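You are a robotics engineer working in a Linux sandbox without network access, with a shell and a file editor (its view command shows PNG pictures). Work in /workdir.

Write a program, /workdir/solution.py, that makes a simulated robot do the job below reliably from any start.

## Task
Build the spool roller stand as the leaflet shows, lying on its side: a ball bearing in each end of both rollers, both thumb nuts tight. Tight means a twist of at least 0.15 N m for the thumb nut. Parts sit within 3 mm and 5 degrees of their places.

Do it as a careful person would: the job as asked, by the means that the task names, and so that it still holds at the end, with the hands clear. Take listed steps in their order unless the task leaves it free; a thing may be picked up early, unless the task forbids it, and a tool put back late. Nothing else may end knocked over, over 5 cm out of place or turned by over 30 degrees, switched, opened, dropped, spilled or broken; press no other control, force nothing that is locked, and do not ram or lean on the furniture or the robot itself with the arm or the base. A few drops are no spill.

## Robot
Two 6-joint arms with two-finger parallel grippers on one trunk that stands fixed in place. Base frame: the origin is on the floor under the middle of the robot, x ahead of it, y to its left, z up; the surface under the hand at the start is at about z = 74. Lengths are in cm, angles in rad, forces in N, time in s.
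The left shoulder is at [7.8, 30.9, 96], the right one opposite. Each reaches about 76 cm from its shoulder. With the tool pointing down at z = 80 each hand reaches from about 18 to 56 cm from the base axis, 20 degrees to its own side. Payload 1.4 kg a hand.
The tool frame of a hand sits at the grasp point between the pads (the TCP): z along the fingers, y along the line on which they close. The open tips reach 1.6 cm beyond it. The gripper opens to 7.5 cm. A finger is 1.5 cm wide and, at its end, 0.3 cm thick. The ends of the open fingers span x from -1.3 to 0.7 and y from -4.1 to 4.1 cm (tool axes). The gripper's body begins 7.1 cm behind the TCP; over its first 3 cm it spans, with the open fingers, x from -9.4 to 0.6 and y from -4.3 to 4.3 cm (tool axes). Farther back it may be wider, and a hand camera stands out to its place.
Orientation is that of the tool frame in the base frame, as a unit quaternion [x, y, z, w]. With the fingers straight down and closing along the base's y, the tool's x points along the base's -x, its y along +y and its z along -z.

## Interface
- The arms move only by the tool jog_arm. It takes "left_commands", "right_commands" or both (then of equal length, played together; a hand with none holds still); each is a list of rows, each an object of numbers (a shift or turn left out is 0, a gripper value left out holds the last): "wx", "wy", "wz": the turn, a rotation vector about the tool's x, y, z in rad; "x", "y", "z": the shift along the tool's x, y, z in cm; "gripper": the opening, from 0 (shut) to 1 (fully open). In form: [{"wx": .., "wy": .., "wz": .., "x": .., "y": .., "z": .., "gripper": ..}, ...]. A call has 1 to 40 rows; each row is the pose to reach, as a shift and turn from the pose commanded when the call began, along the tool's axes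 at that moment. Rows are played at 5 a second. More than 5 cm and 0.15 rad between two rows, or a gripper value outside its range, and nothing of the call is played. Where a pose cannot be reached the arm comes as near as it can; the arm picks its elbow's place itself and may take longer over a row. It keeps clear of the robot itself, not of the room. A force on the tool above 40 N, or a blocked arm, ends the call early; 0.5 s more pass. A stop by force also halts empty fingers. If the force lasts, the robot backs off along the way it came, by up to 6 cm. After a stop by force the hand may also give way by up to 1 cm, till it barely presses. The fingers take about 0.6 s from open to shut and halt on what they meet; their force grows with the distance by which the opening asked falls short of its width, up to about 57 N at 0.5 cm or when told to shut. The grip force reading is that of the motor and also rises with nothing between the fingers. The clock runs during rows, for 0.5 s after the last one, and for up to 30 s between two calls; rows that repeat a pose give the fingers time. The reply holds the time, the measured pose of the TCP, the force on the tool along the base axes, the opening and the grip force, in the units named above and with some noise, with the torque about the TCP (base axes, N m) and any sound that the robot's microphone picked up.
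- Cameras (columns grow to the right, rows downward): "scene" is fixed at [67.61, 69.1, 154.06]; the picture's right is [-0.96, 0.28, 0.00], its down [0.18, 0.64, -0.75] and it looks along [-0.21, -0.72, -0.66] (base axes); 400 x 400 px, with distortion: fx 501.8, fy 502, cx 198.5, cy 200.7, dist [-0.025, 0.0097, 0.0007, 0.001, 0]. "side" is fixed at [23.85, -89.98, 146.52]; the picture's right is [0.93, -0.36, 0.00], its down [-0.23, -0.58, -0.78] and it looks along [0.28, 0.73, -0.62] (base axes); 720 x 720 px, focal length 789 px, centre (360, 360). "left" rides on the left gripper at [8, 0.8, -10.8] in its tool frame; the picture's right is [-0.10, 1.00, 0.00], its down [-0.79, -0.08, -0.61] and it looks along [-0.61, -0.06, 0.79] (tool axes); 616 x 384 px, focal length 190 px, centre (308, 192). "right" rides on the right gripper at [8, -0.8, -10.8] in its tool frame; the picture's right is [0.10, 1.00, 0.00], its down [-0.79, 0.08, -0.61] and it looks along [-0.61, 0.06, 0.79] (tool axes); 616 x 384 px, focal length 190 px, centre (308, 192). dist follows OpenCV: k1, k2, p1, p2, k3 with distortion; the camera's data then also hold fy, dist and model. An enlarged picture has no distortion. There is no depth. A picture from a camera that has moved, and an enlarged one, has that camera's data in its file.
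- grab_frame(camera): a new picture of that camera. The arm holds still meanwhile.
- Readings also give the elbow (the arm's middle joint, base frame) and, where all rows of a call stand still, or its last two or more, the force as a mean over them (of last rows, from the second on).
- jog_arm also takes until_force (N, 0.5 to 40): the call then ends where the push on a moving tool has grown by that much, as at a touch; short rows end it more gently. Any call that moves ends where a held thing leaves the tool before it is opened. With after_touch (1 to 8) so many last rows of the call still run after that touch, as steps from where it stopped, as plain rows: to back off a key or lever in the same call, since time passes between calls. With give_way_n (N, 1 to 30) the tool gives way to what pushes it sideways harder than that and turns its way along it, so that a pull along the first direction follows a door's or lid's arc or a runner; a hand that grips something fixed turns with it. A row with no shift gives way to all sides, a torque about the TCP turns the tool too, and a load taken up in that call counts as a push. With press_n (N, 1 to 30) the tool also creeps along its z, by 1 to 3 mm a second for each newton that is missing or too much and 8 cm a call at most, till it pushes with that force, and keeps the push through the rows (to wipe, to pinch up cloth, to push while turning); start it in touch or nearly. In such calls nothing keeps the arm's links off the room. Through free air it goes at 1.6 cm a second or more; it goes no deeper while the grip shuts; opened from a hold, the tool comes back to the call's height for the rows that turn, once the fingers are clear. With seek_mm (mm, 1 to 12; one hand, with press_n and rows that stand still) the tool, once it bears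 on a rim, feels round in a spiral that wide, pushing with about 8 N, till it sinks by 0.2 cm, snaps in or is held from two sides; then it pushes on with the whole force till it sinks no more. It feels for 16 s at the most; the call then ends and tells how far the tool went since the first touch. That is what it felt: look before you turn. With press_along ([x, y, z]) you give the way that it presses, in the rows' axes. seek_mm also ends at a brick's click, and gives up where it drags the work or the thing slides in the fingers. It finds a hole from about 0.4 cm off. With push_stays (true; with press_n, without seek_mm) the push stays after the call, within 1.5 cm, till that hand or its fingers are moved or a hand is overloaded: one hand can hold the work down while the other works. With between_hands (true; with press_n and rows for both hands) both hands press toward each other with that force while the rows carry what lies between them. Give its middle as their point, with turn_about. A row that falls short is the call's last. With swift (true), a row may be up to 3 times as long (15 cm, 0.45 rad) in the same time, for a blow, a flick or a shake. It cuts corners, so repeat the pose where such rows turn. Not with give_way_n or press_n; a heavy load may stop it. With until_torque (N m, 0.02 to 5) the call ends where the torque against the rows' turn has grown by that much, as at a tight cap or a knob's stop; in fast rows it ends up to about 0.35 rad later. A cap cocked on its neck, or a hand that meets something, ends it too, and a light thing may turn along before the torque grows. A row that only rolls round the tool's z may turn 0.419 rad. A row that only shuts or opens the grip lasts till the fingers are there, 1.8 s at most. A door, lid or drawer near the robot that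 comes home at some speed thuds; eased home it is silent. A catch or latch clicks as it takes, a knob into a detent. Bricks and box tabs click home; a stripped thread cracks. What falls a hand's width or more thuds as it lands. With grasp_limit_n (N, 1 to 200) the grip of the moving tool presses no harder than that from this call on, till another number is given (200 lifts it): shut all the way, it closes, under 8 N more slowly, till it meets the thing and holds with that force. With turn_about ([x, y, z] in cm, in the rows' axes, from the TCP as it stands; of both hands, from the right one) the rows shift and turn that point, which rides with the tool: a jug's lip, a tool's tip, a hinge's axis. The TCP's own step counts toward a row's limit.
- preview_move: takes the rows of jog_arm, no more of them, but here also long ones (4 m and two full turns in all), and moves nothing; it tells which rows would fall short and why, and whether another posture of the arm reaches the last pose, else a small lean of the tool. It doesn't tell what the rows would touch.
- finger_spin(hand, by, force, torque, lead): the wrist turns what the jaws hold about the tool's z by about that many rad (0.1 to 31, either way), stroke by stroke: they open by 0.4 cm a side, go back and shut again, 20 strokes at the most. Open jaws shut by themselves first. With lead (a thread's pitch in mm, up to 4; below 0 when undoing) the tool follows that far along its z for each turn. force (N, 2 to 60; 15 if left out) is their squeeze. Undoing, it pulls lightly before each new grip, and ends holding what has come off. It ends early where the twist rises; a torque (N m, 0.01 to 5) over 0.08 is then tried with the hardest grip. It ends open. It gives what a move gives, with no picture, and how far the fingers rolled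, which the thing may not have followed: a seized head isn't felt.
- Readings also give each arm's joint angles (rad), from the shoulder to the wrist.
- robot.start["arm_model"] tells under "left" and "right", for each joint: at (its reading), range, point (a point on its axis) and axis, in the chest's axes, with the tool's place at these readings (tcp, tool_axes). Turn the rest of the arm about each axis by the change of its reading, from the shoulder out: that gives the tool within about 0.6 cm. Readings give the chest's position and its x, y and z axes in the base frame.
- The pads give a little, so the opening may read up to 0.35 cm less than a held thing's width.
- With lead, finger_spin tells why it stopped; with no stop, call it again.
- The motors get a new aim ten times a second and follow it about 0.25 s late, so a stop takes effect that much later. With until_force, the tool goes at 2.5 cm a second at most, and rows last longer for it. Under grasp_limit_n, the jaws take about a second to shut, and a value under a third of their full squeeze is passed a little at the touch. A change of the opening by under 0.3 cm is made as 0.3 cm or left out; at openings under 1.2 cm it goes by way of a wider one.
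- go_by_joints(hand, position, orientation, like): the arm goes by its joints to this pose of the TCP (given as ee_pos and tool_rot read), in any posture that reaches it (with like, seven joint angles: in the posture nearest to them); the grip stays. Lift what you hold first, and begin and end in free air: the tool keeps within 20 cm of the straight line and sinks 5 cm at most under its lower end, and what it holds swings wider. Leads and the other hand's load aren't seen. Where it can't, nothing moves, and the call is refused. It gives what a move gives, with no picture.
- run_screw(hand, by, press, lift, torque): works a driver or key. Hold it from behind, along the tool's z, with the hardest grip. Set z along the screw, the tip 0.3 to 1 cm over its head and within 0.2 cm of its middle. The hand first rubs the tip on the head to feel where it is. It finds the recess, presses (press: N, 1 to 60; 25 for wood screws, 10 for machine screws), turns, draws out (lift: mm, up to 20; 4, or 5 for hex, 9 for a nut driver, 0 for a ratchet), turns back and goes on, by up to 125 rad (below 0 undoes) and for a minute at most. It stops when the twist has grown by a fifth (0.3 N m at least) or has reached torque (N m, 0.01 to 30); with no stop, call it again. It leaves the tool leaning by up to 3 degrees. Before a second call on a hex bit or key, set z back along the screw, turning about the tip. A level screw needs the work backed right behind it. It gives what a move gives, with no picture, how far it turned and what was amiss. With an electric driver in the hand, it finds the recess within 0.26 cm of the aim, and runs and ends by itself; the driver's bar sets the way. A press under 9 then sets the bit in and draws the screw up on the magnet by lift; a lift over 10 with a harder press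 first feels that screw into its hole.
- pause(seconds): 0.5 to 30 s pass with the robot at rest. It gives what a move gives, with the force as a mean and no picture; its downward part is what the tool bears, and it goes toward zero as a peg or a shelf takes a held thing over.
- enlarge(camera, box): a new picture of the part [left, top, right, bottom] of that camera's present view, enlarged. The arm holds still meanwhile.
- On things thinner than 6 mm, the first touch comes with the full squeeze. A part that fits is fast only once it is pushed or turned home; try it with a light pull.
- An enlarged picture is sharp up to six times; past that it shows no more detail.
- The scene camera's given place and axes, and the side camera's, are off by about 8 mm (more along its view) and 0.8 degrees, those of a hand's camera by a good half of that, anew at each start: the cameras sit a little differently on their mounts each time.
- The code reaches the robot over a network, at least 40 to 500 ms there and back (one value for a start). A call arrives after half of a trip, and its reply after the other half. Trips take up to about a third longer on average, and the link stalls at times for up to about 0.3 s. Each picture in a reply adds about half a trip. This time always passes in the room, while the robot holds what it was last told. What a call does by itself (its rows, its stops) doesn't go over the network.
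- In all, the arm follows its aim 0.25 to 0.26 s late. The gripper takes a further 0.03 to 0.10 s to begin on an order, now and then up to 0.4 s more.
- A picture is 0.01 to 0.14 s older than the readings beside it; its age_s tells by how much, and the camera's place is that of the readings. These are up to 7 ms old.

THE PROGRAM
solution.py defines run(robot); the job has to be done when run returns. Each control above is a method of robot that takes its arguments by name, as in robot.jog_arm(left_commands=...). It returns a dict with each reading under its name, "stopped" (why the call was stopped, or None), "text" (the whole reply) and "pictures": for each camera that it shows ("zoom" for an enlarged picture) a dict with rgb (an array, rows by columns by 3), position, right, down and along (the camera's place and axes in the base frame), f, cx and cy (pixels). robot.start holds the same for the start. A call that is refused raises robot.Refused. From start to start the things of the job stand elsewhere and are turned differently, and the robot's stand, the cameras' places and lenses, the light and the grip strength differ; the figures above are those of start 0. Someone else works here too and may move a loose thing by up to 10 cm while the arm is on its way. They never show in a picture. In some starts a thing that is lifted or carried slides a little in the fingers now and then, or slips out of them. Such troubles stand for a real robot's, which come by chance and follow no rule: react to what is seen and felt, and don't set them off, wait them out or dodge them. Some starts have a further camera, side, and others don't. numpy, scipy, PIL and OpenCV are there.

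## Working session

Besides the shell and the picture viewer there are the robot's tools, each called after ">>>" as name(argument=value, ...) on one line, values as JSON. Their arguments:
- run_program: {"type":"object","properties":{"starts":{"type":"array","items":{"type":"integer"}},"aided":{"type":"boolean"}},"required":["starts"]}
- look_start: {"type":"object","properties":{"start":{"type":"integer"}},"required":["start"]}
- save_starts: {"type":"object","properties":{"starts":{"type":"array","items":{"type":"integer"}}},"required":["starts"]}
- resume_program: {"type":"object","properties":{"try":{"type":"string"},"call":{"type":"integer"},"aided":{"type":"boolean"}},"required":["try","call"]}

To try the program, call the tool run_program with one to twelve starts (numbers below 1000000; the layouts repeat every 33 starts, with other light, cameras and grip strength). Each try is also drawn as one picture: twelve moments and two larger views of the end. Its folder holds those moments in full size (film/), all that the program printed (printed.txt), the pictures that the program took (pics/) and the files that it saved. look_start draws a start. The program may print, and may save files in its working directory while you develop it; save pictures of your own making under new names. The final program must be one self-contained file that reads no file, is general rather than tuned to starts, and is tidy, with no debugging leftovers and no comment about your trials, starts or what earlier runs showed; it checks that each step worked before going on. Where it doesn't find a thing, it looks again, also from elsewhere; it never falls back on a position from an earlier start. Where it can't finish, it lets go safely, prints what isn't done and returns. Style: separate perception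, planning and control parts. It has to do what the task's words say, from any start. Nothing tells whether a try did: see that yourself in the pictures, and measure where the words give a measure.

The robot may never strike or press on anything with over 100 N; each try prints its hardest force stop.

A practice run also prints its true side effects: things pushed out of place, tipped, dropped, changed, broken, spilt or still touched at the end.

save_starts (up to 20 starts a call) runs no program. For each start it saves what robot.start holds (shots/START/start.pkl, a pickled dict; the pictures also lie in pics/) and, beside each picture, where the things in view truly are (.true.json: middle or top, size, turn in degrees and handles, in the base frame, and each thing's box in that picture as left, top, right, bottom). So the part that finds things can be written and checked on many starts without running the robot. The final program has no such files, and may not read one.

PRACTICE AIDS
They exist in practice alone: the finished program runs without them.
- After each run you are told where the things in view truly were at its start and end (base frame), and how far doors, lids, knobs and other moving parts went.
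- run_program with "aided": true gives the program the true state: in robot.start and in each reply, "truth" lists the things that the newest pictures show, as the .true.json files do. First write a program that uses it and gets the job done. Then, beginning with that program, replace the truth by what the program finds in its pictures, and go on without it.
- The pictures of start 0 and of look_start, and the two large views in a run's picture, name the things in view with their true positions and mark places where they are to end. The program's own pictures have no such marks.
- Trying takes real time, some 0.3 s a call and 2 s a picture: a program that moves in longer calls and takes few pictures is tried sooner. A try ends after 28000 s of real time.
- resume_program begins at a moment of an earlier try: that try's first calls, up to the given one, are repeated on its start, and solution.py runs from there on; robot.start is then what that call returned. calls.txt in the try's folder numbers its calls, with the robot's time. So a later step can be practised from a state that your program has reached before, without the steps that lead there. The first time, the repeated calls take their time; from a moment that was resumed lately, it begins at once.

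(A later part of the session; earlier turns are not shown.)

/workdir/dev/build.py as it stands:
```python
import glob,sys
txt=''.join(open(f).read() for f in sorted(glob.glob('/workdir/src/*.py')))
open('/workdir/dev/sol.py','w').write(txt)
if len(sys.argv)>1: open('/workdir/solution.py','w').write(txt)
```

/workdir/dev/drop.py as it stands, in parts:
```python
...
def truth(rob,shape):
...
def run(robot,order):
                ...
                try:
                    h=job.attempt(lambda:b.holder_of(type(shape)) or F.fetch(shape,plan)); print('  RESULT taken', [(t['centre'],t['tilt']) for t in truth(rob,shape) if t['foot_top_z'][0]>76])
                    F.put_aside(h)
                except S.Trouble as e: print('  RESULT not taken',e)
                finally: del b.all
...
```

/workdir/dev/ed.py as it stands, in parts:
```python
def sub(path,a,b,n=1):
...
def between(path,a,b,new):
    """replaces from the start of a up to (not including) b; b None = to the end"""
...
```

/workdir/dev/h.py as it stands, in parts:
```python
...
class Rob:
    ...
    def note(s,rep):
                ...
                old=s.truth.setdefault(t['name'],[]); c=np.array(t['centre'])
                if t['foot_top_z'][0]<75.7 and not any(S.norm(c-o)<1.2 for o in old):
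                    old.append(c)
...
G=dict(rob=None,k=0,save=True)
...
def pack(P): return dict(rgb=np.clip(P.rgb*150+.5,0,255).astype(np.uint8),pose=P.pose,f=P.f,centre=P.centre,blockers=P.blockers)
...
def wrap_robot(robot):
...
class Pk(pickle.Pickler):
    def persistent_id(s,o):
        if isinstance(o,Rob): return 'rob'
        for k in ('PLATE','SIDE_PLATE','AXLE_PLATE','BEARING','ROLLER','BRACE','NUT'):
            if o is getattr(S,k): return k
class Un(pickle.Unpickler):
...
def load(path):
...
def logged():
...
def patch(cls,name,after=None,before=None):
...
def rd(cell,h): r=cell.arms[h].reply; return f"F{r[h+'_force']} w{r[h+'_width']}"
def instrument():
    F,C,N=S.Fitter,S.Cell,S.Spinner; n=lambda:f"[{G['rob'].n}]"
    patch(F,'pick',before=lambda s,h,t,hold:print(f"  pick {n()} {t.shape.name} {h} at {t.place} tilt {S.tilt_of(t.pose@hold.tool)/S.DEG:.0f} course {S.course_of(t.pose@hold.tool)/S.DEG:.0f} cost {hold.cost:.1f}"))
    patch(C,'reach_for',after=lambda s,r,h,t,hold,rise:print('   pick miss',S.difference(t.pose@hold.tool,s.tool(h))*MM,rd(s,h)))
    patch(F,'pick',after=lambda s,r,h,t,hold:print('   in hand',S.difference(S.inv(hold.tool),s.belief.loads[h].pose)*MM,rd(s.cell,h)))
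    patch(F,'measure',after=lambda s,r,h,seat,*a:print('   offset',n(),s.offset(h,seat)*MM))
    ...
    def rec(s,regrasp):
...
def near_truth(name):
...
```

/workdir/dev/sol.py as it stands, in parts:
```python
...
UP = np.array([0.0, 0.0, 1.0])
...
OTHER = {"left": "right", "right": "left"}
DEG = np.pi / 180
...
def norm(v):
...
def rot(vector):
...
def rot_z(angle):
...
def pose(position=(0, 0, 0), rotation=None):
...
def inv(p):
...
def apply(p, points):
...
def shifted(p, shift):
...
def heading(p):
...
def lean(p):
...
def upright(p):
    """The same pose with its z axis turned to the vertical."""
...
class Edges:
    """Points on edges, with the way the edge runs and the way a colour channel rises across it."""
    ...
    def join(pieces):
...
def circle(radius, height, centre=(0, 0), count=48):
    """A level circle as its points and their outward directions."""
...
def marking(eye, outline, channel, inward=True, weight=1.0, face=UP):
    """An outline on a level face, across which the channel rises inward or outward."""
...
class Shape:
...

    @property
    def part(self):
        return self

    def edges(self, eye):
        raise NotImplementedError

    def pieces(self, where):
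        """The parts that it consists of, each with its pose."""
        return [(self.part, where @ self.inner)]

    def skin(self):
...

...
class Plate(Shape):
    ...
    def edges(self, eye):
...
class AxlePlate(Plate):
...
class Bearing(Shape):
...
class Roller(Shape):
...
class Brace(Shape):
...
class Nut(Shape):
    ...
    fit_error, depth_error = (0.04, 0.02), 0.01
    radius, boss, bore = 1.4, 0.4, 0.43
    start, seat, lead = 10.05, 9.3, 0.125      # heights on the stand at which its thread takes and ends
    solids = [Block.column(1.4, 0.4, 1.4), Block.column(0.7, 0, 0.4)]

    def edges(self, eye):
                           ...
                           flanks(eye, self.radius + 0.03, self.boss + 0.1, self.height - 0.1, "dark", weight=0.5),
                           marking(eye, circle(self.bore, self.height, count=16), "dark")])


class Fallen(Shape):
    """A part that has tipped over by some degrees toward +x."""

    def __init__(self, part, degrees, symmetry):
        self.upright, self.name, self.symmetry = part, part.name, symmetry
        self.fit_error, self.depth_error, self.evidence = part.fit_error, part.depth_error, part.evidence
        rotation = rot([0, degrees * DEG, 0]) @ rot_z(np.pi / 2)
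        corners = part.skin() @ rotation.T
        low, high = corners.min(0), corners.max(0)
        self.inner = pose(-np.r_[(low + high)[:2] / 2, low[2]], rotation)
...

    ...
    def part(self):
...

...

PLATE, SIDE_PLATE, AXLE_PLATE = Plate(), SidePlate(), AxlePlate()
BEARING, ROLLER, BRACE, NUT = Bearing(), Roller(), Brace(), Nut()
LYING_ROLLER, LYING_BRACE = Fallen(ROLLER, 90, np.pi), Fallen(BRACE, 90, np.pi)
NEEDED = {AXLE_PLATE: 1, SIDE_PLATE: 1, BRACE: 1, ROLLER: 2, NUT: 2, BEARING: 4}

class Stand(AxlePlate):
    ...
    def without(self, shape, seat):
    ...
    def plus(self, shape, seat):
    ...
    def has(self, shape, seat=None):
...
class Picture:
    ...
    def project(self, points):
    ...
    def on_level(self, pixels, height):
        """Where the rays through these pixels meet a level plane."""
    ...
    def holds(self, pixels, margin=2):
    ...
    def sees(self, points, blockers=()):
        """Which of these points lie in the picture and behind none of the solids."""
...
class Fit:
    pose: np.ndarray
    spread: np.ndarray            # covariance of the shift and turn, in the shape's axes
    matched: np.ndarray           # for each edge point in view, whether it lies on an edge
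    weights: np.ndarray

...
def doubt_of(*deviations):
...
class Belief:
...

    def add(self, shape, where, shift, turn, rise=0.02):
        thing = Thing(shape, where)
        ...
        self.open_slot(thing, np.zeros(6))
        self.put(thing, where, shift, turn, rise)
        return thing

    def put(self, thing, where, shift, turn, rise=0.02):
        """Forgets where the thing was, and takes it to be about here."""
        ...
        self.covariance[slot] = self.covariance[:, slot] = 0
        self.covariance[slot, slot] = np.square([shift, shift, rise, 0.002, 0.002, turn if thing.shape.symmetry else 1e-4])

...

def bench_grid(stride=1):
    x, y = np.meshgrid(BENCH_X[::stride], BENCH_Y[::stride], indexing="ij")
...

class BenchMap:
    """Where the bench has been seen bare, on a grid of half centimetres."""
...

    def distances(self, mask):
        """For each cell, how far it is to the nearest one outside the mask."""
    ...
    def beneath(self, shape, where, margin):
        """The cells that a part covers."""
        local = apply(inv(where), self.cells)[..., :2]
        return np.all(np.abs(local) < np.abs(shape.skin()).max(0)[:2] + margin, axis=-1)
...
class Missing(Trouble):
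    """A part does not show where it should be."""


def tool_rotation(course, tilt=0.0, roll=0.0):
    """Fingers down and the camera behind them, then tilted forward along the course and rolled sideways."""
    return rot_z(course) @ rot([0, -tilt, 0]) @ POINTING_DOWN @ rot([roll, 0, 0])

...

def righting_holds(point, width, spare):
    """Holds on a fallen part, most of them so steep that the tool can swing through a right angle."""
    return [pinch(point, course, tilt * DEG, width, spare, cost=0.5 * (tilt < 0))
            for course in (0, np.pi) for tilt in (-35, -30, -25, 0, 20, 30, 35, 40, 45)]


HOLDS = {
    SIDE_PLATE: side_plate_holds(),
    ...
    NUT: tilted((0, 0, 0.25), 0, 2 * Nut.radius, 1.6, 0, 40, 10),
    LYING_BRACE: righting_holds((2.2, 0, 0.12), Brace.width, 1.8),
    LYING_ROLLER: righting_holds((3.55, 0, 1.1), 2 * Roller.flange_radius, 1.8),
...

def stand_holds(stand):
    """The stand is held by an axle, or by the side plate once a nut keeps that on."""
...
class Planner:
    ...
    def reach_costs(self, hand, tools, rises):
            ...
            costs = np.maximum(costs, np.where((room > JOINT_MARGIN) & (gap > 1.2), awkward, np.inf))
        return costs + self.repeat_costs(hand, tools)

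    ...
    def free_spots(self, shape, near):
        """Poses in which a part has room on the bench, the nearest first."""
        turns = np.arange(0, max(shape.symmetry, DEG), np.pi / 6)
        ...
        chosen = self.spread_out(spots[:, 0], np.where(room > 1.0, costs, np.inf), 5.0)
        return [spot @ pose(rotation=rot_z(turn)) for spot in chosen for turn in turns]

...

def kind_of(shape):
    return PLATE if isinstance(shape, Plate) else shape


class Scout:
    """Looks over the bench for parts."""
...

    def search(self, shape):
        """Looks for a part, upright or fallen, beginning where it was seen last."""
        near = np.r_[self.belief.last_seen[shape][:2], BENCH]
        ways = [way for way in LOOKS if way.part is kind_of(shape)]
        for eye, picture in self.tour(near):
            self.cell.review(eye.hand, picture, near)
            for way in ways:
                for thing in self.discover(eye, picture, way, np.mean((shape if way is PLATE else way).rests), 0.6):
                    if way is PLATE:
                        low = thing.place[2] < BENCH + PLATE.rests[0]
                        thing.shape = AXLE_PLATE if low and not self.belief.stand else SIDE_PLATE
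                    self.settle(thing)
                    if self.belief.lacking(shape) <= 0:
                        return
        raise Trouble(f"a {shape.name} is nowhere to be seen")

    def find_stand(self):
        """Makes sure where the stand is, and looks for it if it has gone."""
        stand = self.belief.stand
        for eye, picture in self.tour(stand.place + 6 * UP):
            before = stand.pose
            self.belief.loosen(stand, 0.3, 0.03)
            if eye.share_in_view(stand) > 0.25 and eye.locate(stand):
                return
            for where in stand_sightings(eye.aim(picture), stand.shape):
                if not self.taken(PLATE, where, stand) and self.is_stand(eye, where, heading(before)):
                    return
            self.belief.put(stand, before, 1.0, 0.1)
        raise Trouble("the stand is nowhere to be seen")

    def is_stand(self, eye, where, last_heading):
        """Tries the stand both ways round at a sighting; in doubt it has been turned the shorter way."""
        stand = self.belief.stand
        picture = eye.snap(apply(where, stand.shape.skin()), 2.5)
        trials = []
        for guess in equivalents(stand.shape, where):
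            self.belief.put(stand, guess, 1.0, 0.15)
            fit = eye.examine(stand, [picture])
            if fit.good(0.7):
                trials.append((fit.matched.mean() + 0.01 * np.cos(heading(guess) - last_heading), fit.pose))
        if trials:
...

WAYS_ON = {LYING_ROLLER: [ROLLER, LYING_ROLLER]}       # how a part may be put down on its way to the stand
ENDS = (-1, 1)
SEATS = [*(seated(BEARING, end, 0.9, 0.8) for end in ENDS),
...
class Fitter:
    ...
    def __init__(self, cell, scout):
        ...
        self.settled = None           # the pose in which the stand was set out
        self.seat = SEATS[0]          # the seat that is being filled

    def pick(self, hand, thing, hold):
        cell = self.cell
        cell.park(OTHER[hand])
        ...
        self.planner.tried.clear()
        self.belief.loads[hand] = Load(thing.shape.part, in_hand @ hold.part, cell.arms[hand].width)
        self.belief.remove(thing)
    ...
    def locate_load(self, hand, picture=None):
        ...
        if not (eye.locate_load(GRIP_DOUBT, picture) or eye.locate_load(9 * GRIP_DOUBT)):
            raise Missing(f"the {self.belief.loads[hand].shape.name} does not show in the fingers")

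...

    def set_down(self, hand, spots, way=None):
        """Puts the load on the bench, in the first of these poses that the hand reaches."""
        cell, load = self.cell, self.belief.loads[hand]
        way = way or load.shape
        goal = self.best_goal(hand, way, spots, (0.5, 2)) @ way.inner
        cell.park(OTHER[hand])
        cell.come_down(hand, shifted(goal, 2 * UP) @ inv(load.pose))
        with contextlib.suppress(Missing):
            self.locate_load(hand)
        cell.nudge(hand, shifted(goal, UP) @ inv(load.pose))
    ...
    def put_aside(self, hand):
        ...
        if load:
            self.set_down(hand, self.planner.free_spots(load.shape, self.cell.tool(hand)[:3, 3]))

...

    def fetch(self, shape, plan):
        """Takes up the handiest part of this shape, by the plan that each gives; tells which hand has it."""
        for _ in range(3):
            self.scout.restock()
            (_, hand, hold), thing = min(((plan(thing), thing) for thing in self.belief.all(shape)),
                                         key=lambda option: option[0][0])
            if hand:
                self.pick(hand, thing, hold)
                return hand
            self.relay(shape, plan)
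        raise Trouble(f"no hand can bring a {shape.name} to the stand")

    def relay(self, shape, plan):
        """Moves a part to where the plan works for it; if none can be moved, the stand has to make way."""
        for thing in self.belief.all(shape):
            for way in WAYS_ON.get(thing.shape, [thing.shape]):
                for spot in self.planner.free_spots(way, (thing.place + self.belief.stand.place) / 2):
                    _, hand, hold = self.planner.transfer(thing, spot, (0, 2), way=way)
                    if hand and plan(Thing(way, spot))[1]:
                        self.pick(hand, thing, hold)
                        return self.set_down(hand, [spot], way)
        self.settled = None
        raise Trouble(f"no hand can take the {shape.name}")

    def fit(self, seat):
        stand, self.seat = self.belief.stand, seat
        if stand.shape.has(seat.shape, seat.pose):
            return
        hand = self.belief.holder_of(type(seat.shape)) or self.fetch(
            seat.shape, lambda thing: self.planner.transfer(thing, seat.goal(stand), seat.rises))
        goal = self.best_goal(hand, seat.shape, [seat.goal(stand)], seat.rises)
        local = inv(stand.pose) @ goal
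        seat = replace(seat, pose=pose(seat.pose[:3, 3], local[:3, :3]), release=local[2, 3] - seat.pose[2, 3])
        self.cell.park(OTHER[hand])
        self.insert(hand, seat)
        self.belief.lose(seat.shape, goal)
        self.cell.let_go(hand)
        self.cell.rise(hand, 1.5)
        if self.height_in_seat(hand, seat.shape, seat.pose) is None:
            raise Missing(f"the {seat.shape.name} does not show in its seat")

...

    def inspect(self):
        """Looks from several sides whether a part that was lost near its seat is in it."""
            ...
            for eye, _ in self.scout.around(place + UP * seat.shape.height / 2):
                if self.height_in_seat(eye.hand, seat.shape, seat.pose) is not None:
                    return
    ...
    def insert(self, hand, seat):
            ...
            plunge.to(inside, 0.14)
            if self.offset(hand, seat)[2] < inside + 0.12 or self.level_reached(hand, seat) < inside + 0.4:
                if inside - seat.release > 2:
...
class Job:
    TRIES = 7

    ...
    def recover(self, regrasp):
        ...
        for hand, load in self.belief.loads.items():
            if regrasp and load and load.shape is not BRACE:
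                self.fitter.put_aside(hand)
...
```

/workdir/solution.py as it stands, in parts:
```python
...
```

```bash
cd /workdir && cp -r src src_bak11 && cat > /tmp/e1.py <<'EOF'
import sys; sys.path.insert(0,'/workdir/dev')
from ed import sub, between
# ---- shapes
sub('b_s','''    def edges(self, eye):
        return Edges.join([marking(eye, circle(self.seal[1], self.height), "red"),
                           marking(eye, circle(self.seal[0], self.height, count=32), "red", inward=False)])
''','''    def edges(self, eye):
        height, face = (self.height, UP) if eye[2] > 0 else (0, -UP)
        return Edges.join([marking(eye, circle(self.seal[1], height), "red", face=face),
                           marking(eye, circle(self.seal[0], height, count=32), "red", inward=False, face=face)])
''')
sub('b_s','''    radius, boss, bore = 1.4, 0.4, 0.43
''','''    radius, boss, boss_radius, bore = 1.4, 0.4, 0.7, 0.43
''')
sub('b_s','''                           marking(eye, circle(self.bore, self.height, count=16), "dark")])
''','''                           marking(eye, circle(self.bore, self.height, count=16), "dark"),
                           marking(eye, circle(self.boss_radius, 0, count=32), "bright", face=-UP)])
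''')
between('b_s','class Fallen(Shape):','        corners = part.skin()','''class Fallen(Shape):
    """A part that has been spun about its axis and tipped over toward +x, each by some degrees."""

    def __init__(self, part, spin, tip, symmetry, then=None):
        self.upright, self.name, self.symmetry = part, part.name, symmetry
        self.then = then or part      # how it is to be put down next
        self.fit_error, self.depth_error, self.evidence = part.fit_error, part.depth_error, part.evidence
        rotation = rot([0, tip * DEG, 0]) @ rot_z(spin * DEG)
''')
sub('b_s','''LYING_ROLLER, LYING_BRACE = Fallen(ROLLER, 90, np.pi), Fallen(BRACE, 90, np.pi)
''','''LYING_ROLLER, LYING_BRACE = Fallen(ROLLER, 90, 90, np.pi), Fallen(BRACE, 90, 90, np.pi)
EDGEWISE_BRACE, EDGEWISE_BEARING = Fallen(BRACE, 0, 90, np.pi), Fallen(BEARING, 90, 90, np.pi)
EDGEWISE_NUT = Fallen(NUT, 90, 90, 2 * np.pi)
FLIPPED_NUT = Fallen(NUT, 90, 180, 0, then=EDGEWISE_NUT)
FALLEN = (LYING_ROLLER, LYING_BRACE, EDGEWISE_BRACE, EDGEWISE_BEARING, EDGEWISE_NUT, FLIPPED_NUT)
''')
# ---- belief
sub('d_','''    pose: np.ndarray
    width: float
''','''    pose: np.ndarray
    width: float
    way: Shape = None             # how it has to be put down on the bench before it can be fitted
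''')
sub('d_','''    def add(self, shape, where, shift, turn, rise=0.02):''','''    def add(self, shape, where, shift, turn, rise=0.02, tilt=0.002):''')
sub('d_','''        self.put(thing, where, shift, turn, rise)
        return thing

    def put(self, thing, where, shift, turn, rise=0.02):''','''        self.put(thing, where, shift, turn, rise, tilt)
        return thing

    def put(self, thing, where, shift, turn, rise=0.02, tilt=0.002):''')
sub('d_','[shift, shift, rise, 0.002, 0.002, turn if','[shift, shift, rise, tilt, tilt, turn if')
sub('e_','local = apply(inv(where), self.cells)[..., :2]','local = apply(inv(upright(where)), self.cells)[..., :2]')
# ---- plan
sub('f_','''    """A part does not show where it should be."""
''','''    """A part does not show where it should be."""


class Slipped(Trouble):
    """A part does not show in the fingers as it was taken."""
''')
between('f_','def righting_holds','HOLDS = {','''def righting_holds(points, width, rolls=(0,)):
    """Holds on a fallen part, most of them so steep that the tool can swing through a right angle."""
    return [pinch(point, course, tilt * DEG, width, 1.8, roll * DEG, 0.5 * (tilt < 0) + rank)
            for rank, point in enumerate(points) for course in (0, np.pi) for roll in rolls
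            for tilt in (-35, -30, -25, 0, 20, 30, 35, 40, 45)]


''')
between('f_','    LYING_BRACE: righting_holds','def stand_holds','''    LYING_BRACE: righting_holds([(2.2, 0, 0.12)], Brace.width),
    LYING_ROLLER: righting_holds([(3.55, 0, 1.1)], 2 * Roller.flange_radius, (0, -20, 20)),
    EDGEWISE_BRACE: righting_holds([(2.6, 0, 1.9), (1.0, 0, 1.9)], Brace.thickness),
    EDGEWISE_BEARING: [hold for hold in righting_holds([(0, 0, 0.5)], 2 * Bearing.radius) if tilt_of(hold.tool) > -DEG
                       or tilt_of(hold.tool) > -DEG],
    EDGEWISE_NUT: righting_holds([(0.2, 0, 0.75)], 2 * Nut.radius),
    FLIPPED_NUT: righting_holds([(0, 0, 0.12)], 2 * Nut.radius),
}
TAMPING_HOLDS = tilted((0, 0, Bearing.height + 0.5), 0, 2 * AxlePlate.radius, 0.6, 10, 30)


''')
sub('f_','''[hold for hold in righting_holds([(0, 0, 0.5)], 2 * Bearing.radius) if tilt_of(hold.tool) > -DEG
                       or tilt_of(hold.tool) > -DEG],''','''righting_holds([(0, 0, 0.5)], 2 * Bearing.radius, least=0),''')
sub('f_','def righting_holds(points, width, rolls=(0,)):','def righting_holds(points, width, rolls=(0,), least=-35):')
sub('f_','for tilt in (-35, -30, -25, 0, 20, 30, 35, 40, 45)]','for tilt in (-35, -30, -25, 0, 20, 30, 35, 40, 45) if tilt >= least]')
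sub('f_','''        return costs + self.repeat_costs(hand, tools)''','''        return costs + 15 * tools[..., 2, 1] ** 2 + self.repeat_costs(hand, tools)''')
sub('f_','''        """Poses in which a part has room on the bench, the nearest first."""''','''        """Poses in which a part has room on the bench, the nearest first; a low part may be let go a little higher."""''')
sub('f_','''        return [spot @ pose(rotation=rot_z(turn)) for spot in chosen for turn in turns]''','''        lifts = (0, 0.6, 1.2) if shape.part in (BEARING, NUT) else (0,)
        return [spot @ pose(UP * lift, rot_z(turn)) for lift in lifts for spot in chosen for turn in turns]''')
# ---- fitter
sub('j_','''WAYS_ON = {LYING_ROLLER: [ROLLER, LYING_ROLLER]}       # how a part may be put down on its way to the stand
''','')
sub('j_','''        self.seat = SEATS[0]          # the seat that is being filled

    def pick(self, hand, thing, hold):''','''        self.seat = SEATS[0]          # the seat that is being filled
        self.gap = 0.0                # how far above that seat its part was seen last

    def pick(self, hand, thing, hold, way=None):''')
sub('j_','in_hand @ hold.part, cell.arms[hand].width)','in_hand @ hold.part, cell.arms[hand].width, way)')
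sub('j_','raise Missing(f"the {self.belief.loads[hand].shape.name} does not show in the fingers")','raise Slipped(f"the {self.belief.loads[hand].shape.name} does not show in the fingers")')
sub('j_','''    def set_down(self, hand, spots, way=None):''','''    def set_down(self, hand, spots):''')
sub('j_','''        way = way or load.shape
''','''        way = load.way or load.shape
''')
sub('j_','''        with contextlib.suppress(Missing):
            self.locate_load(hand)''','''        with contextlib.suppress(Slipped):
            self.locate_load(hand)''')
sub('j_','self.planner.free_spots(load.shape, self.cell.tool(hand)[:3, 3])','self.planner.free_spots(load.way or load.shape, self.cell.tool(hand)[:3, 3])')
between('j_','    def fetch(self, shape, plan):','    def inspect(self):','''    def fetch(self, shape, plan):
        """Takes up the handiest upright part of this shape, by the plan that each gives; tells which hand has it."""
        for _ in range(5):
            self.scout.restock()
            options = [(*plan(thing), thing) for thing in self.belief.all(shape) if thing.shape is shape]
            _, hand, hold, thing = min(options, key=lambda option: option[0], default=(*NO_PLAN, None))
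            if hand:
                self.pick(hand, thing, hold)
                return hand
            self.relay(shape, plan)
        raise Trouble(f"no hand can bring a {shape.name} to the stand")

    def relay(self, shape, plan):
        """Rights a part, or moves it to where the plan works; if none can be moved, the stand has to make way."""
        for thing in self.belief.all(shape):
            for way in (thing.shape.then, thing.shape) if thing.shape in FALLEN else (shape,):
                for spot in self.planner.free_spots(way, (thing.place + self.belief.stand.place) / 2):
                    _, hand, hold = self.planner.transfer(thing, spot, (0, 2), way=way)
                    if hand and self.leads_on(Thing(way, spot), plan):
                        self.pick(hand, thing, hold, way)
                        return self.set_down(hand, [spot])
        self.settled = None
        raise Trouble(f"no hand can take the {shape.name}")

    def leads_on(self, thing, plan):
        """Whether a hand could go on with a part that has been put down like this."""
        if thing.shape not in FALLEN:
            return bool(plan(thing)[1])
        goals = [thing.pose @ pose(UP * 0.6, rot_z(turn * DEG)) for turn in range(0, 360, 60)]
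        return any(self.planner.transfer(thing, goal, (0, 2), way=thing.shape.then)[1] for goal in goals)

    def fit(self, seat):
        self.seat = seat
        if not self.belief.stand.shape.has(seat.shape, seat.pose):
            self.confirm(self.place(seat), seat)
        for press in (0.15, 0.45, 0.75):
            if seat.shape is BEARING and self.gap > 0.25:
                self.confirm(self.tamp(seat, press), seat)
        if self.gap > 0.3:
            raise Trouble(f"the {seat.shape.name} stands proud of its seat")

    def place(self, seat):
        """Fetches a part, puts it in its seat and lets go; tells which hand did."""
        stand = self.belief.stand
        hand = self.belief.holder_of(type(seat.shape)) or self.fetch(
            seat.shape, lambda thing: self.planner.transfer(thing, seat.goal(stand), seat.rises))
        goal = self.best_goal(hand, seat.shape, [seat.goal(stand)], seat.rises)
        local = inv(stand.pose) @ goal
        seat = replace(seat, pose=pose(seat.pose[:3, 3], local[:3, :3]), release=local[2, 3] - seat.pose[2, 3])
        self.cell.park(OTHER[hand])
        self.insert(hand, seat)
        self.cell.let_go(hand)
        self.cell.rise(hand, 1.5)
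        return hand

    def tamp(self, seat, press):
        """Pushes a bearing home with fingertips that straddle the axle and aim so far too low; tells which hand did."""
        cell, stand = self.cell, self.belief.stand
        bearing = Thing(BEARING, stand.pose @ seat.pose)
        _, hand, hold = self.planner.transfer(bearing, bearing.pose, (0,), TAMPING_HOLDS)
        if not hand:
            raise Trouble("no hand can push the bearing home")
        cell.park(OTHER[hand])
        cell.reach_for(hand, stand, replace(hold, tool=seat.pose @ hold.tool), AxlePlate.height - seat.pose[2, 3] + 0.4)
        cell.rise(hand, -0.5 - press, 0.15)
        self.belief.arm_pushed(hand)
        cell.rise(hand, 1.8)
        cell.arms[hand].grip(*[2 * Bearing.radius + 1.2] * 3)
        return hand

    def confirm(self, hand, seat):
        if not self.shows_in_seat(hand, seat):
            raise Missing(f"the {seat.shape.name} does not show in its seat")

    def shows_in_seat(self, hand, seat):
        """Looks whether the part is in its seat, or a bearing has stuck a little above; the belief follows the answer."""
        eye, stand, shape = self.cell.eyes[hand], self.belief.stand, seat.shape
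        stand.shape = stand.shape.plus(shape, seat.pose)
        self.belief.loosen(stand, 0.15, 0.02)
        pictures = [eye.close_up(stand), eye.snap(apply(stand.pose @ seat.pose, shape.skin()))]
        if self.cell.finds(hand, stand, pictures):
            for rise in (0, 0.35, 0.7) if shape is BEARING else (0,):
                step = eye.part_on_stand(shape, shifted(seat.pose, UP * rise), pictures[1])
                if step is not None and abs(step[2]) < 0.3:
                    self.gap = rise + step[2]
                    return True
        stand.shape = stand.shape.without(shape, seat.pose)
        self.belief.lose(shape, stand.pose @ seat.pose)
        return False

''')
sub('j_','if self.height_in_seat(eye.hand, seat.shape, seat.pose) is not None:','if self.shows_in_seat(eye.hand, seat):')
sub('j_','if self.offset(hand, seat)[2] < inside + 0.12 or self.level_reached(hand, seat) < inside + 0.4:','if self.level_reached(hand, seat) < inside + 0.4:')
sub('k_','''        with contextlib.suppress(Missing):
            self.fitter.measure''','''        with contextlib.suppress(Missing, Slipped):
            self.fitter.measure''')
sub('l_','TRIES = 7','TRIES = 10')
sub('l_','if regrasp and load and load.shape is not BRACE:','if load and (regrasp or load.way):')
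EOF
python3 /tmp/e1.py && python3 dev/build.py && cd dev && python3 -c "import sol"
```

```text
(no output)
```

```bash
cd /workdir && cat > /tmp/e2.py <<'EOF'
import sys; sys.path.insert(0,'/workdir/dev')
from ed import sub, between
sub('j_','''        self.belief.lose(shape, stand.pose @ seat.pose)
        return False''','''        return False''')
sub('j_','''        self.insert(hand, seat)
        self.cell.let_go(hand)''','''        self.insert(hand, seat)
        self.belief.lose(seat.shape, goal)
        self.cell.let_go(hand)''')
sub('e_','''class BenchMap:''','''def patches(picture, shape, blockers):
    """The middles of those patches over the bench that have a part's colour, and that no known solid explains."""
    look = LOOKS[kind_of(shape)]
    cells = bench_grid() + 1.1 * UP
    coloured = mask_at(picture, colour_masks(picture)[look.colour], cells)
    coloured[coloured] = picture.sees(cells[coloured], blockers)
    count, labels = cv2.connectedComponents(cv2.dilate(coloured.astype(np.uint8), np.ones((5, 5), np.uint8)))
    found = [cells[coloured & (labels == label)] for label in range(1, count)]
    return [patch.mean(0) for patch in found if 0.25 < np.linalg.norm(patch.std(0)) / shape.extent * 2 < 2]


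def leaning_fits(way, picture, point, blockers):
    """Fits of a part that lies this way or leans from it, from all sides, with its middle about behind this point."""
    middle = picture.on_level(picture.project(point), BENCH + 0.4 + way.height / 2)
    doubt = doubt_of(1.0, 1.0, 1.0, 0.2, 0.2, 0.2 if way.symmetry else 1e-4)
    for tip, quarter in itertools.product((0, 28, 52), range(0, 360, 90)):
        guesses = [pose(middle, rot_z(turn * DEG) @ rot([tip * DEG, 0, 0])) @ pose(-UP * way.height / 2)
                   for turn in range(quarter, quarter + 90, 10)]
        start, _ = search_shape(way, picture, guesses, 0.5 + way.extent / 3, blockers)
        yield fit_shape(way, [picture], start, doubt, np.clip(way.extent / 7, 0.25, 0.8), blockers)


def likeliest_way(shape, shots, point):
    """The way and the pose in which a part fits these pictures of a point, each with its blockers; None if it does not."""
    best, result = 0.0, None
    for way in [shape] + [way for way in FALLEN if way.part is shape]:
        for fit in (fit for picture, blockers in shots for fit in leaning_fits(way, picture, point, blockers)):
            if fit.good(way.evidence) and apply(fit.pose, way.skin())[:, 2].min() < BENCH + 2:
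                views = [find_shape(way, [picture], fit.pose, doubt_of([0.25] * 3, [0.002] * 3), blockers)
                         for picture, blockers in shots]
                merit = sum(view.matched.sum() - 0.5 * len(view.matched) for view in views) * (1 - 0.1 * lean(fit.pose))
                if merit > best and sum(view.good(way.evidence) for view in views) > 1:
                    best, result = merit, (way, fit.pose)
    return result


class BenchMap:''')
between('i_','def kind_of(shape):','class Scout:','')
sub('e_','''def bench_grid(stride=1):''','''def kind_of(shape):
    return PLATE if isinstance(shape, Plate) else shape


def bench_grid(stride=1):''')
sub('b_s','''    def edges(self, eye):
        raise NotImplementedError
''','''    @property
    def extent(self):
        """How far it reaches from its middle."""
        return float(np.linalg.norm(self.skin() - UP * self.height / 2, axis=1).max())

    def edges(self, eye):
        raise NotImplementedError
''')
between('i_','    def search(self, shape):','    def find_stand(self):','''    def search(self, shape):
        """Looks for a part, upright or fallen, beginning where it was seen last."""
        near = np.r_[self.belief.last_seen[shape][:2], BENCH]
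        odd, seen_through = [], []
        for count, (eye, picture) in enumerate(self.tour(near), 1):
            self.cell.review(eye.hand, picture, near)
            if self.spot(eye, picture, shape):
                return
            odd += [point for point in patches(eye.aim(picture), shape, eye.blockers()) if self.cell.bench.holds(point)]
            if count in (3, 3 + 2 * len(self.VIEWS)):
                for point in sorted(odd, key=lambda point: norm(point - near)):
                    if len(seen_through) < count and all(norm(point - other) > 3 for other in seen_through):
                        seen_through.append(point)
                        if self.make_out(shape, point):
                            return
        raise Trouble(f"a {shape.name} is nowhere to be seen")

    def spot(self, eye, picture, shape):
        """Takes in the parts of this shape that stand or lie level in a wide picture; tells whether all are known now."""
        for way in (way for way in LOOKS if way.part is kind_of(shape)):
            for thing in self.discover(eye, picture, way, np.mean((shape if way is PLATE else way).rests), 0.6):
                if way is PLATE:
                    low = thing.place[2] < BENCH + PLATE.rests[0]
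                    thing.shape = AXLE_PLATE if low and not self.belief.stand else SIDE_PLATE
                self.settle(thing)
                if self.belief.lacking(shape) <= 0:
                    return True
        return False

    def make_out(self, shape, point):
        """Takes in a part that lies or leans in any way at this point, if close-ups from several sides agree on it."""
        shots = []
        for eye, _ in self.around(point):
            shots.append((eye.snap(point[None], 1.5 * shape.extent + 0.5), eye.blockers()))
        found = likeliest_way(shape, shots, point)
        if found and not self.taken(kind_of(shape), found[1]):
            way, where = found
            level = lean(where) < 8 * DEG
            thing = self.belief.add(way, upright(where) if level else where, 0.3, 0.05, 0.3, 0.002 if level else 0.05)
            self.cell.finds(eye.hand, thing)
            if level:
                self.settle(thing)
        return self.belief.lacking(shape) <= 0

''')
sub('e_','''    def distances(self, mask):''','''    def holds(self, point):
        """Whether this point is over the bench."""
        return bool(self.distances(~self.bare)[self.index(point)] < 4 and self.inland[self.index(point)] > 0)

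    def distances(self, mask):''')
EOF
python3 /tmp/e2.py && python3 dev/build.py && cd dev && python3 -c "import sol" && for s in 10 12 13 16 17 25 26; do grep -E "checkpoint 0.b" ../runs/036_start$s/log.txt | awk -v s=$s '{printf "%s:%s/%s ", s,$3,$5} END{print ""}'; done; head -5 ../runs/036_start10/calls.txt
```

```text
10:00b/75 10:01b/105 10:02b/161 10:03b/250 10:04b/282 10:05b/338 10:06b/389 10:07b/418 
12:00b/76 12:01b/129 12:02b/158 12:03b/188 12:04b/217 12:05b/247 12:06b/276 12:07b/351 
13:00b/76 13:01b/105 13:02b/172 13:03b/247 13:04b/275 13:05b/341 
16:00b/81 16:01b/110 16:02b/178 16:03b/227 16:04b/256 16:05b/325 16:06b/402 16:07b/431 
17:00b/78 17:01b/109 17:02b/177 17:03b/266 17:04b/319 17:05b/386 17:06b/437 17:07b/466 
25:00b/77 25:01b/106 25:02b/161 25:03b/189 25:04b/217 25:05b/249 25:06b/300 25:07b/329 
26:00b/75 26:01b/104 26:02b/162 26:03b/214 26:04b/267 26:05b/323 26:06b/373 26:07b/403 
1 6.4 s jog_arm
2 11.8 s jog_arm
3 12.0 s enlarge
4 12.9 s grab_frame
5 13.7 s enlarge
```

```bash
cd /workdir && sed -i "s/for k in ('PLATE','SIDE_PLATE','AXLE_PLATE','BEARING','ROLLER','BRACE','NUT'):/for k in ('PLATE','SIDE_PLATE','AXLE_PLATE','BEARING','ROLLER','BRACE','NUT','LYING_ROLLER','LYING_BRACE','EDGEWISE_BRACE','EDGEWISE_BEARING','EDGEWISE_NUT','FLIPPED_NUT'):/" dev/h.py && python3 - <<'EOF'
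import sys; sys.path.insert(0,'/workdir/dev')
from ed import sub
sub('/workdir/dev/h.py',"before=lambda s,h,t,hold:print(f\"  pick","before=lambda s,h,t,hold,way=None:print(f\"  pick {wn(t.shape)}->{wn(way)}")
sub('/workdir/dev/h.py',"patch(F,'pick',after=lambda s,r,h,t,hold:print(","patch(F,'pick',after=lambda s,r,h,t,hold,way=None:print(")
sub('/workdir/dev/h.py',"def instrument():\n","""def wn(way): return next((k for k,v in vars(S).items() if v is way and k.isupper()),'') if way else ''
def instrument():
    lw=S.likeliest_way
    def likeliest(shape,shots,point):
        os.makedirs('f',exist_ok=True); v=G.get('verbose',True); keep=dict(G); G.update(verbose=False,save=False,dump=None); t0=time.process_time()
        r=lw(shape,shots,point); G.update(keep,verbose=v); G.setdefault('dump',None); G['k']+=1
        with open(f"f/odd{G['k']:03d}.pkl",'wb') as f: Pk(f).dump((shape,[(pack(P),b) for P,b in shots],point,getattr(G['rob'],'tr',[])))
        print('  ODD',G['k'],shape.name,point,r and (wn(r[0]),S.apply(r[1],S.UP*r[0].height/2),round(S.lean(r[1])/S.DEG)),f'{time.process_time()-t0:.0f}s'); near_truth(shape.name.split()[-1]); return r
    S.likeliest_way=likeliest
    patch(S.Fitter,'tamp',before=lambda s,seat,press:print('  TAMP',s.gap,press))
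""")
EOF
cat > dev/rec.py <<'EOF'
"""recovery from the landings of run 036"""
import h as H, sol as S, numpy as np, glob, re, drop
def run(robot,only=None):
  with H.logged():
    rob=H.wrap_robot(robot); H.instrument(); t=robot.start['t']; c=[]
    for f in glob.glob('/workdir/runs/%s_start*/log.txt'%H.G.get('src','036')):
        for m in re.finditer(r'checkpoint (\d+b) call (\d+) t=([\d.]+)',open(f).read()):
            c.append((abs(float(m[3])-t),f[:-7]+f'ck_{m[1]}.pkl'))
    print(sorted(c)[:2]); job,_=H.load(min(c)[1]); b,c,F=job.belief,job.cell,job.fitter; F.gap=0
    for shape in only or list(S.NEEDED):
      for _ in range(max(b.lacking(shape),0)):
        print('STEP 1',shape.name); old=b.all(shape)
        seat=[s for s in S.SEATS if s.shape is shape][0] if shape is not S.NUT else S.seated(S.NUT,-1,9.3,.75)
        plan=lambda t:c.planner.transfer(t,seat.goal(b.stand),seat.rises)
        need=S.NEEDED.copy(); all_=b.all
        for s in S.NEEDED: S.NEEDED[s]-=b.lacking(s)-(s is shape)
        b.all=lambda s:[t for t in all_(s) if t not in old]
        try:
            job.TRIES=4
            h=job.attempt(lambda:b.holder_of(type(shape)) or F.fetch(shape,plan)); print('  RESULT taken',shape.name, [(t['centre'],t['tilt']) for t in drop.truth(rob,shape) if t['foot_top_z'][0]>75.8],S.lean(c.tool(h)@b.loads[h].pose)/S.DEG)
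            F.put_aside(h); print('  RESULT down',[(t['centre'],t['tilt']) for t in drop.truth(rob,shape) if S.norm(t['centre'][:2]-b.things[-1].place[:2])<3])
        except (S.Trouble,robot.Refused) as e: print('  RESULT not taken',shape.name,e); job.with_both_hands(c.withdraw,c.park)
        finally: del b.all; S.NEEDED.update(need)
    print('DONE')
EOF
cat > solution.py <<'EOF'
import sys; sys.path.insert(0,'/workdir/dev')
import h as H, rec
def run(robot):
    H.G.update(save='bad',dump='bad')
    rec.run(robot)
EOF
cat > dev/t_right.py <<'EOF'
"""offline: can fallen parts be righted?"""
import h as H, sol as S, numpy as np, time, sys, t_plan
rng=np.random.default_rng(0)
class Stop(Exception): pass
for way in S.FALLEN:
    if sys.argv[1:] and H.wn(way) not in sys.argv[1:]: continue
    out=[]; t0=time.time()
    for k in range(12):
        b,M,P=t_plan.world(k*2); shape=way.part
        b.stand.pose=(P.work_spots() or [b.stand.pose])[0]
        for t in b.all(shape): t_plan.gone(b,M,t)
        while True:
            w=S.pose((rng.uniform(28,56),rng.uniform(-40,40),74),S.rot_z(rng.uniform(0,6.28)))
            if P.rooms(way,w[None])[0]>2: break
        b.add(way,w,.1,.1)
        F=S.Fitter.__new__(S.Fitter); F.belief,F.planner=b,P; log=[]
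        seat=[s for s in S.SEATS if s.shape is shape][0] if shape is not S.NUT else S.seated(S.NUT,-1,9.3,.75)
        plan=lambda t:P.transfer(t,seat.goal(b.stand),seat.rises)
        def pick(hand,thing,hold,way=None): b.remove(thing); F.w=way; log.append(f'{S.tilt_of(thing.pose@hold.tool)/S.DEG:.0f}')
        def set_down(hand,spots): b.add(F.w,S.shifted(spots[0],S.UP*(74-spots[0][2,3])),.1,.1); log[-1]+=f'>{H.wn(F.w)[:2]}{spots[0][2,3]-74:.1f}'
        F.pick,F.set_down=pick,set_down; F.scout=type('X',(),dict(restock=lambda s:None))()
        try: F.fetch(shape,plan)
        except S.Trouble as e: log.append(f'FAIL({w[0,3]:.0f},{w[1,3]:.0f},{S.heading(w)/S.DEG:.0f})')
        out.append(' '.join(log))
    print(H.wn(way),f'{time.time()-t0:.0f}s',' | '.join(out),flush=True)
EOF
cd dev && (timeout 560 python3 t_right.py LYING_ROLLER LYING_BRACE EDGEWISE_BRACE > /tmp/r1.txt 2>&1 & timeout 560 python3 t_right.py EDGEWISE_BEARING EDGEWISE_NUT FLIPPED_NUT > /tmp/r2.txt 2>&1; wait); cat /tmp/r1.txt /tmp/r2.txt
```

```text
LYING_ROLLER 24s 45>RO0.0 15 | 40>RO0.0 20 | 35>RO0.0 25 | -25>RO0.0 15 | 35>RO0.0 25 | -32>RO0.0 20 | 40>RO0.0 20 | 35>RO0.0 15 | 40>RO0.0 25 | 35>RO0.0 15 | 35>RO0.0 20 | 40>RO0.0 15
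LYING_BRACE 25s -30>BR0.0 15 | 35>BR0.0 15 | -30>BR0.0 15 | -30>BR0.0 15 | 35>BR0.0 15 | 35>BR0.0 15 | 40>BR0.0 15 | 40>BR0.0 20 | 45>BR0.0 15 | 35>BR0.0 15 | 35>BR0.0 15 | 40>BR0.0 15
EDGEWISE_BRACE 66s -35>BR0.0 15 | 35>BR0.0 15 | 20>ED0.0 40>BR0.0 15 | -35>BR0.0 15 | -35>BR0.0 45 | -25>BR0.0 15 | 30>BR0.0 15 | 20>ED0.0 35>BR0.0 15 | -0>ED0.0 -25>BR0.0 25 | -35>BR0.0 15 | -30>BR0.0 15 | 35>BR0.0 15
```

```bash
cd /workdir/dev && cat > /tmp/q.py <<'EOF'
import sys; sys.path.insert(0,'/workdir/dev')
import h as H, sol as S, numpy as np, t_plan, time
b,M,P=t_plan.world(0); E=(np.zeros((0,3)),np.zeros((0,3)))
for way in (S.EDGEWISE_BEARING,S.EDGEWISE_NUT,S.FLIPPED_NUT):
    print(H.wn(way),way.height)
    for hold in S.HOLDS[way]:
        T=S.pose((40,0,74))@hold.tool; nxt=way.then
        out=[]
        for lift in (0,.6,1.2,2,3):
            U=S.pose((40,0,74+lift))@nxt.inner@S.inv(way.inner)@hold.tool
            out.append(np.round(P.clearance(U,hold.width+.7,E),1))
        print(' tilt %.0f course %.0f'%(S.tilt_of(T)/S.DEG,S.course_of(T)/S.DEG),np.round(P.clearance(T,hold.opening,E),1),'-> %.0f'%(S.tilt_of(U)/S.DEG),*out)
# reach of steep tilts
for tilt in (-55,-50,-45,45,50,55):
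    for p in ((35,25),(45,25),(55,25),(40,0),(50,0)):
        T=np.array([S.pose((*p,76.5),S.tool_rotation(c*S.DEG,tilt*S.DEG)) for c in range(-180,180,15)])
        c=P.reach_costs('left',T,(0,2)); print(tilt,p,''.join('.' if np.isinf(x) else str(min(int(x),9)) for x in c),end='   ')
    print()
EOF
python3 /tmp/q.py
```

```text
EDGEWISE_BEARING 2.2
 tilt -0 course -0 [9.  8.9] -> 90 [  0.  -10.1] [ 9.  -9.5] [ 9.  -8.9] [ 9.  -8.1] [ 9.  -7.1]
 tilt 20 course -0 [9.  6.9] -> 110 [  0.  -14.6] [  0. -14.] [  0.  -13.4] [  0.  -12.6] [  0.  -11.6]
 tilt 30 course -0 [9.  4.5] -> 120 [  0.  -16.3] [  0.  -15.7] [  0.  -15.1] [  0.  -14.3] [  0.  -13.3]
 tilt 35 course -0 [9.  3.3] -> 125 [  0.  -16.9] [  0.  -16.3] [  0.  -15.7] [  0.  -14.9] [  0.  -13.9]
 tilt 40 course -0 [9.  2.1] -> 130 [  0.  -18.4] [  0.  -17.8] [  0.  -17.2] [  0.  -16.4] [  0.  -15.4]
 tilt 45 course -0 [9.  0.8] -> 135 [  0.  -20.3] [  0.  -19.7] [  0.  -19.1] [  0.  -18.3] [  0.  -17.3]
 tilt -0 course 180 [9.  8.9] -> -90 [  0.  -15.7] [  0.  -15.1] [  0.  -14.5] [  0.  -13.7] [  0.  -12.7]
 tilt 20 course 180 [9.  6.9] -> -70 [ 0.  -9.9] [ 0.  -9.3] [ 0.  -8.7] [ 0.  -7.9] [ 0.  -6.9]
 tilt 30 course 180 [9.  4.5] -> -60 [ 0.  -6.5] [ 0.  -5.9] [ 0.  -5.3] [ 0.  -4.5] [ 0.  -3.5]
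 tilt 35 course 180 [9.  3.3] -> -55 [ 0.  -4.7] [ 0.  -4.1] [ 0.  -3.5] [ 0.  -2.7] [ 0.  -1.7]
 tilt 40 course 180 [9.  2.1] -> -50 [ 0.  -2.8] [ 0.  -2.2] [ 0.  -1.6] [ 0.  -0.8] [9.  0.2]
 tilt 45 course 180 [9.  0.8] -> -45 [ 0. -1.] [ 0.  -0.4] [0.  0.2] [9. 1.] [9. 2.]
EDGEWISE_NUT 2.7880556936260965
 tilt -35 course -0 [9.  2.6] -> 55 [ 9.  -1.9] [ 9.  -1.3] [ 9.  -0.7] [9.  0.1] [9.  1.1]
 tilt -30 course -0 [9.  3.6] -> 60 [ 9.  -3.2] [ 9.  -2.6] [ 9. -2.] [ 9.  -1.2] [ 9.  -0.2]
 tilt -25 course -0 [9.  4.6] -> 65 [ 9.  -4.4] [ 9.  -3.8] [ 9.  -3.2] [ 9.  -2.4] [ 9.  -1.4]
 tilt -0 course -0 [9. 9.] -> 90 [ 9.  -9.5] [ 9. -9.] [ 9.  -8.3] [ 9.  -7.5] [ 9.  -6.5]
 tilt 20 course -0 [9.  7.1] -> 110 [  0.  -14.1] [  0.  -13.5] [  0.  -12.9] [  0.  -12.1] [  9.  -11.1]
 tilt 30 course -0 [9.  4.8] -> 120 [  0.  -15.7] [  0.  -15.1] [  0.  -14.5] [  0.  -13.7] [  0.  -12.7]
 tilt 35 course -0 [9.  3.6] -> 125 [  0.  -16.4] [  0.  -15.8] [  0.  -15.2] [  0.  -14.4] [  0.  -13.4]
 tilt 40 course -0 [9.  2.3] -> 130 [  0.  -17.8] [  0.  -17.2] [  0.  -16.6] [  0.  -15.8] [  0.  -14.8]
 tilt 45 course -0 [9.  1.1] -> 135 [  0.  -19.7] [  0.  -19.1] [  0.  -18.5] [  0.  -17.7] [  0.  -16.7]
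 tilt -35 course 180 [9.  2.6] -> -125 [  0. -29.] [  0.  -28.4] [  0.  -27.8] [  0. -27.] [  0. -26.]
 tilt -30 course 180 [9.  3.6] -> -120 [  0.  -27.6] [  0. -27.] [  0.  -26.4] [  0.  -25.6] [  0.  -24.6]
 tilt -25 course 180 [9.  4.6] -> -115 [  0. -26.] [  0.  -25.4] [  0.  -24.8] [  0. -24.] [  0. -23.]
 tilt -0 course 180 [9. 9.] -> -90 [  0.  -15.1] [  0.  -14.5] [  0.  -13.9] [  0.  -13.1] [  0.  -12.1]
 tilt 20 course 180 [9.  7.1] -> -70 [ 0.  -9.4] [ 0.  -8.8] [ 0.  -8.2] [ 0.  -7.4] [ 0.  -6.4]
 tilt 30 course 180 [9.  4.8] -> -60 [ 0.  -5.9] [ 0.  -5.3] [ 0.  -4.7] [ 0.  -3.9] [ 0.  -2.9]
 tilt 35 course 180 [9.  3.6] -> -55 [ 0.  -4.1] [ 0.  -3.5] [ 0.  -2.9] [ 0.  -2.1] [ 9.  -1.1]
 tilt 40 course 180 [9.  2.3] -> -50 [ 0.  -2.3] [ 0.  -1.7] [ 0.  -1.1] [ 9.  -0.3] [9.  0.7]
 tilt 45 course 180 [9.  1.1] -> -45 [ 0.  -0.4] [0.  0.2] [9.  0.8] [9.  1.6] [9.  2.6]
FLIPPED_NUT 1.4000000000000001
 tilt -35 course -0 [9.  1.9] -> 55 [ 9.  -1.5] [ 9.  -0.9] [ 9.  -0.3] [9.  0.5] [9.  1.5]
 tilt -30 course -0 [9. 3.] -> 60 [ 9.  -2.7] [ 9.  -2.1] [ 9.  -1.5] [ 9.  -0.7] [9.  0.3]
 tilt -25 course -0 [9. 4.] -> 65 [ 9.  -3.9] [ 9.  -3.3] [ 9.  -2.7] [ 9.  -1.9] [ 9.  -0.9]
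 tilt -0 course -0 [9.  8.5] -> 90 [ 9.  -9.1] [ 9.  -8.5] [ 9.  -7.9] [ 9.  -7.1] [ 9.  -6.1]
 tilt 20 course -0 [9.  6.5] -> 110 [  0.  -13.6] [  0. -13.] [  0.  -12.4] [  0.  -11.6] [  9.  -10.6]
 tilt 30 course -0 [9.  4.2] -> 120 [  0.  -15.2] [  0.  -14.6] [  0. -14.] [  0.  -13.2] [  0.  -12.2]
 tilt 35 course -0 [9.  2.9] -> 125 [  0.  -15.9] [  0.  -15.3] [  0.  -14.7] [  0.  -13.9] [  0.  -12.9]
 tilt 40 course -0 [9.  1.7] -> 130 [  0.  -17.3] [  0.  -16.7] [  0.  -16.1] [  0.  -15.3] [  0.  -14.3]
 tilt 45 course -0 [9.  0.4] -> 135 [  0.  -19.2] [  0.  -18.6] [  0. -18.] [  0.  -17.2] [  0.  -16.2]
 tilt -35 course 180 [9.  1.9] -> -125 [  0.  -28.5] [  0.  -27.9] [  0.  -27.3] [  0.  -26.5] [  0.  -25.5]
 tilt -30 course 180 [9. 3.] -> -120 [  0.  -27.1] [  0.  -26.5] [  0.  -25.9] [  0.  -25.1] [  0.  -24.1]
 tilt -25 course 180 [9. 4.] -> -115 [  0.  -25.5] [  0.  -24.9] [  0.  -24.3] [  0.  -23.5] [  0.  -22.5]
 tilt -0 course 180 [9.  8.5] -> -90 [  0.  -14.7] [  0.  -14.1] [  0.  -13.5] [  0.  -12.7] [  0.  -11.7]
 tilt 20 course 180 [9.  6.5] -> -70 [ 0.  -8.9] [ 0.  -8.3] [ 0.  -7.7] [ 0.  -6.9] [ 0.  -5.9]
 tilt 30 course 180 [9.  4.2] -> -60 [ 0.  -5.4] [ 0.  -4.8] [ 0.  -4.2] [ 0.  -3.4] [ 0.  -2.4]
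 tilt 35 course 180 [9.  2.9] -> -55 [ 0.  -3.6] [ 0. -3.] [ 0.  -2.4] [ 0.  -1.6] [ 9.  -0.6]
 tilt 40 course 180 [9.  1.7] -> -50 [ 0.  -1.8] [ 0.  -1.2] [ 0.  -0.6] [9.  0.2] [9.  1.2]
 tilt 45 course 180 [9.  0.4] -> -45 [0.  0.1] [9.  0.7] [9.  1.3] [9.  2.1] [9.  3.1]
-55 (35, 25) ...00000........00000...   -55 (45, 25) ...1000..........0001...   -55 (55, 25) ....00............30....   -55 (40, 0) .000............00......   -55 (50, 0) ..0..............0......   
-50 (35, 25) ...000000......000000...   -50 (45, 25) ...1000..........0000...   -50 (55, 25) ....00............10....   -50 (40, 0) .000...........200......   -50 (50, 0) ..0..............0......   
-45 (35, 25) ...000000.....0000000...   -45 (45, 25) ...1000..........0000...   -45 (55, 25) ....00............00....   -45 (40, 0) .000...........000......   -45 (50, 0) ..0..............0......   
45 (35, 25) ......000000000000......   45 (45, 25) ......000000000000......   45 (55, 25) ......000000000000......   45 (40, 0) ...0000000000000........   45 (50, 0) .....00000000002........   
50 (35, 25) ......000001100000......   50 (45, 25) ......000000000000......   50 (55, 25) ......000000000000......   50 (40, 0) ...1000000000000........   50 (50, 0) .....00000000002........   
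55 (35, 25) ......00001111000.......   55 (45, 25) ......000000000000......   55 (55, 25) ......000000000000......   55 (40, 0) ....000000000000........   55 (50, 0) .....00000000002........   
```

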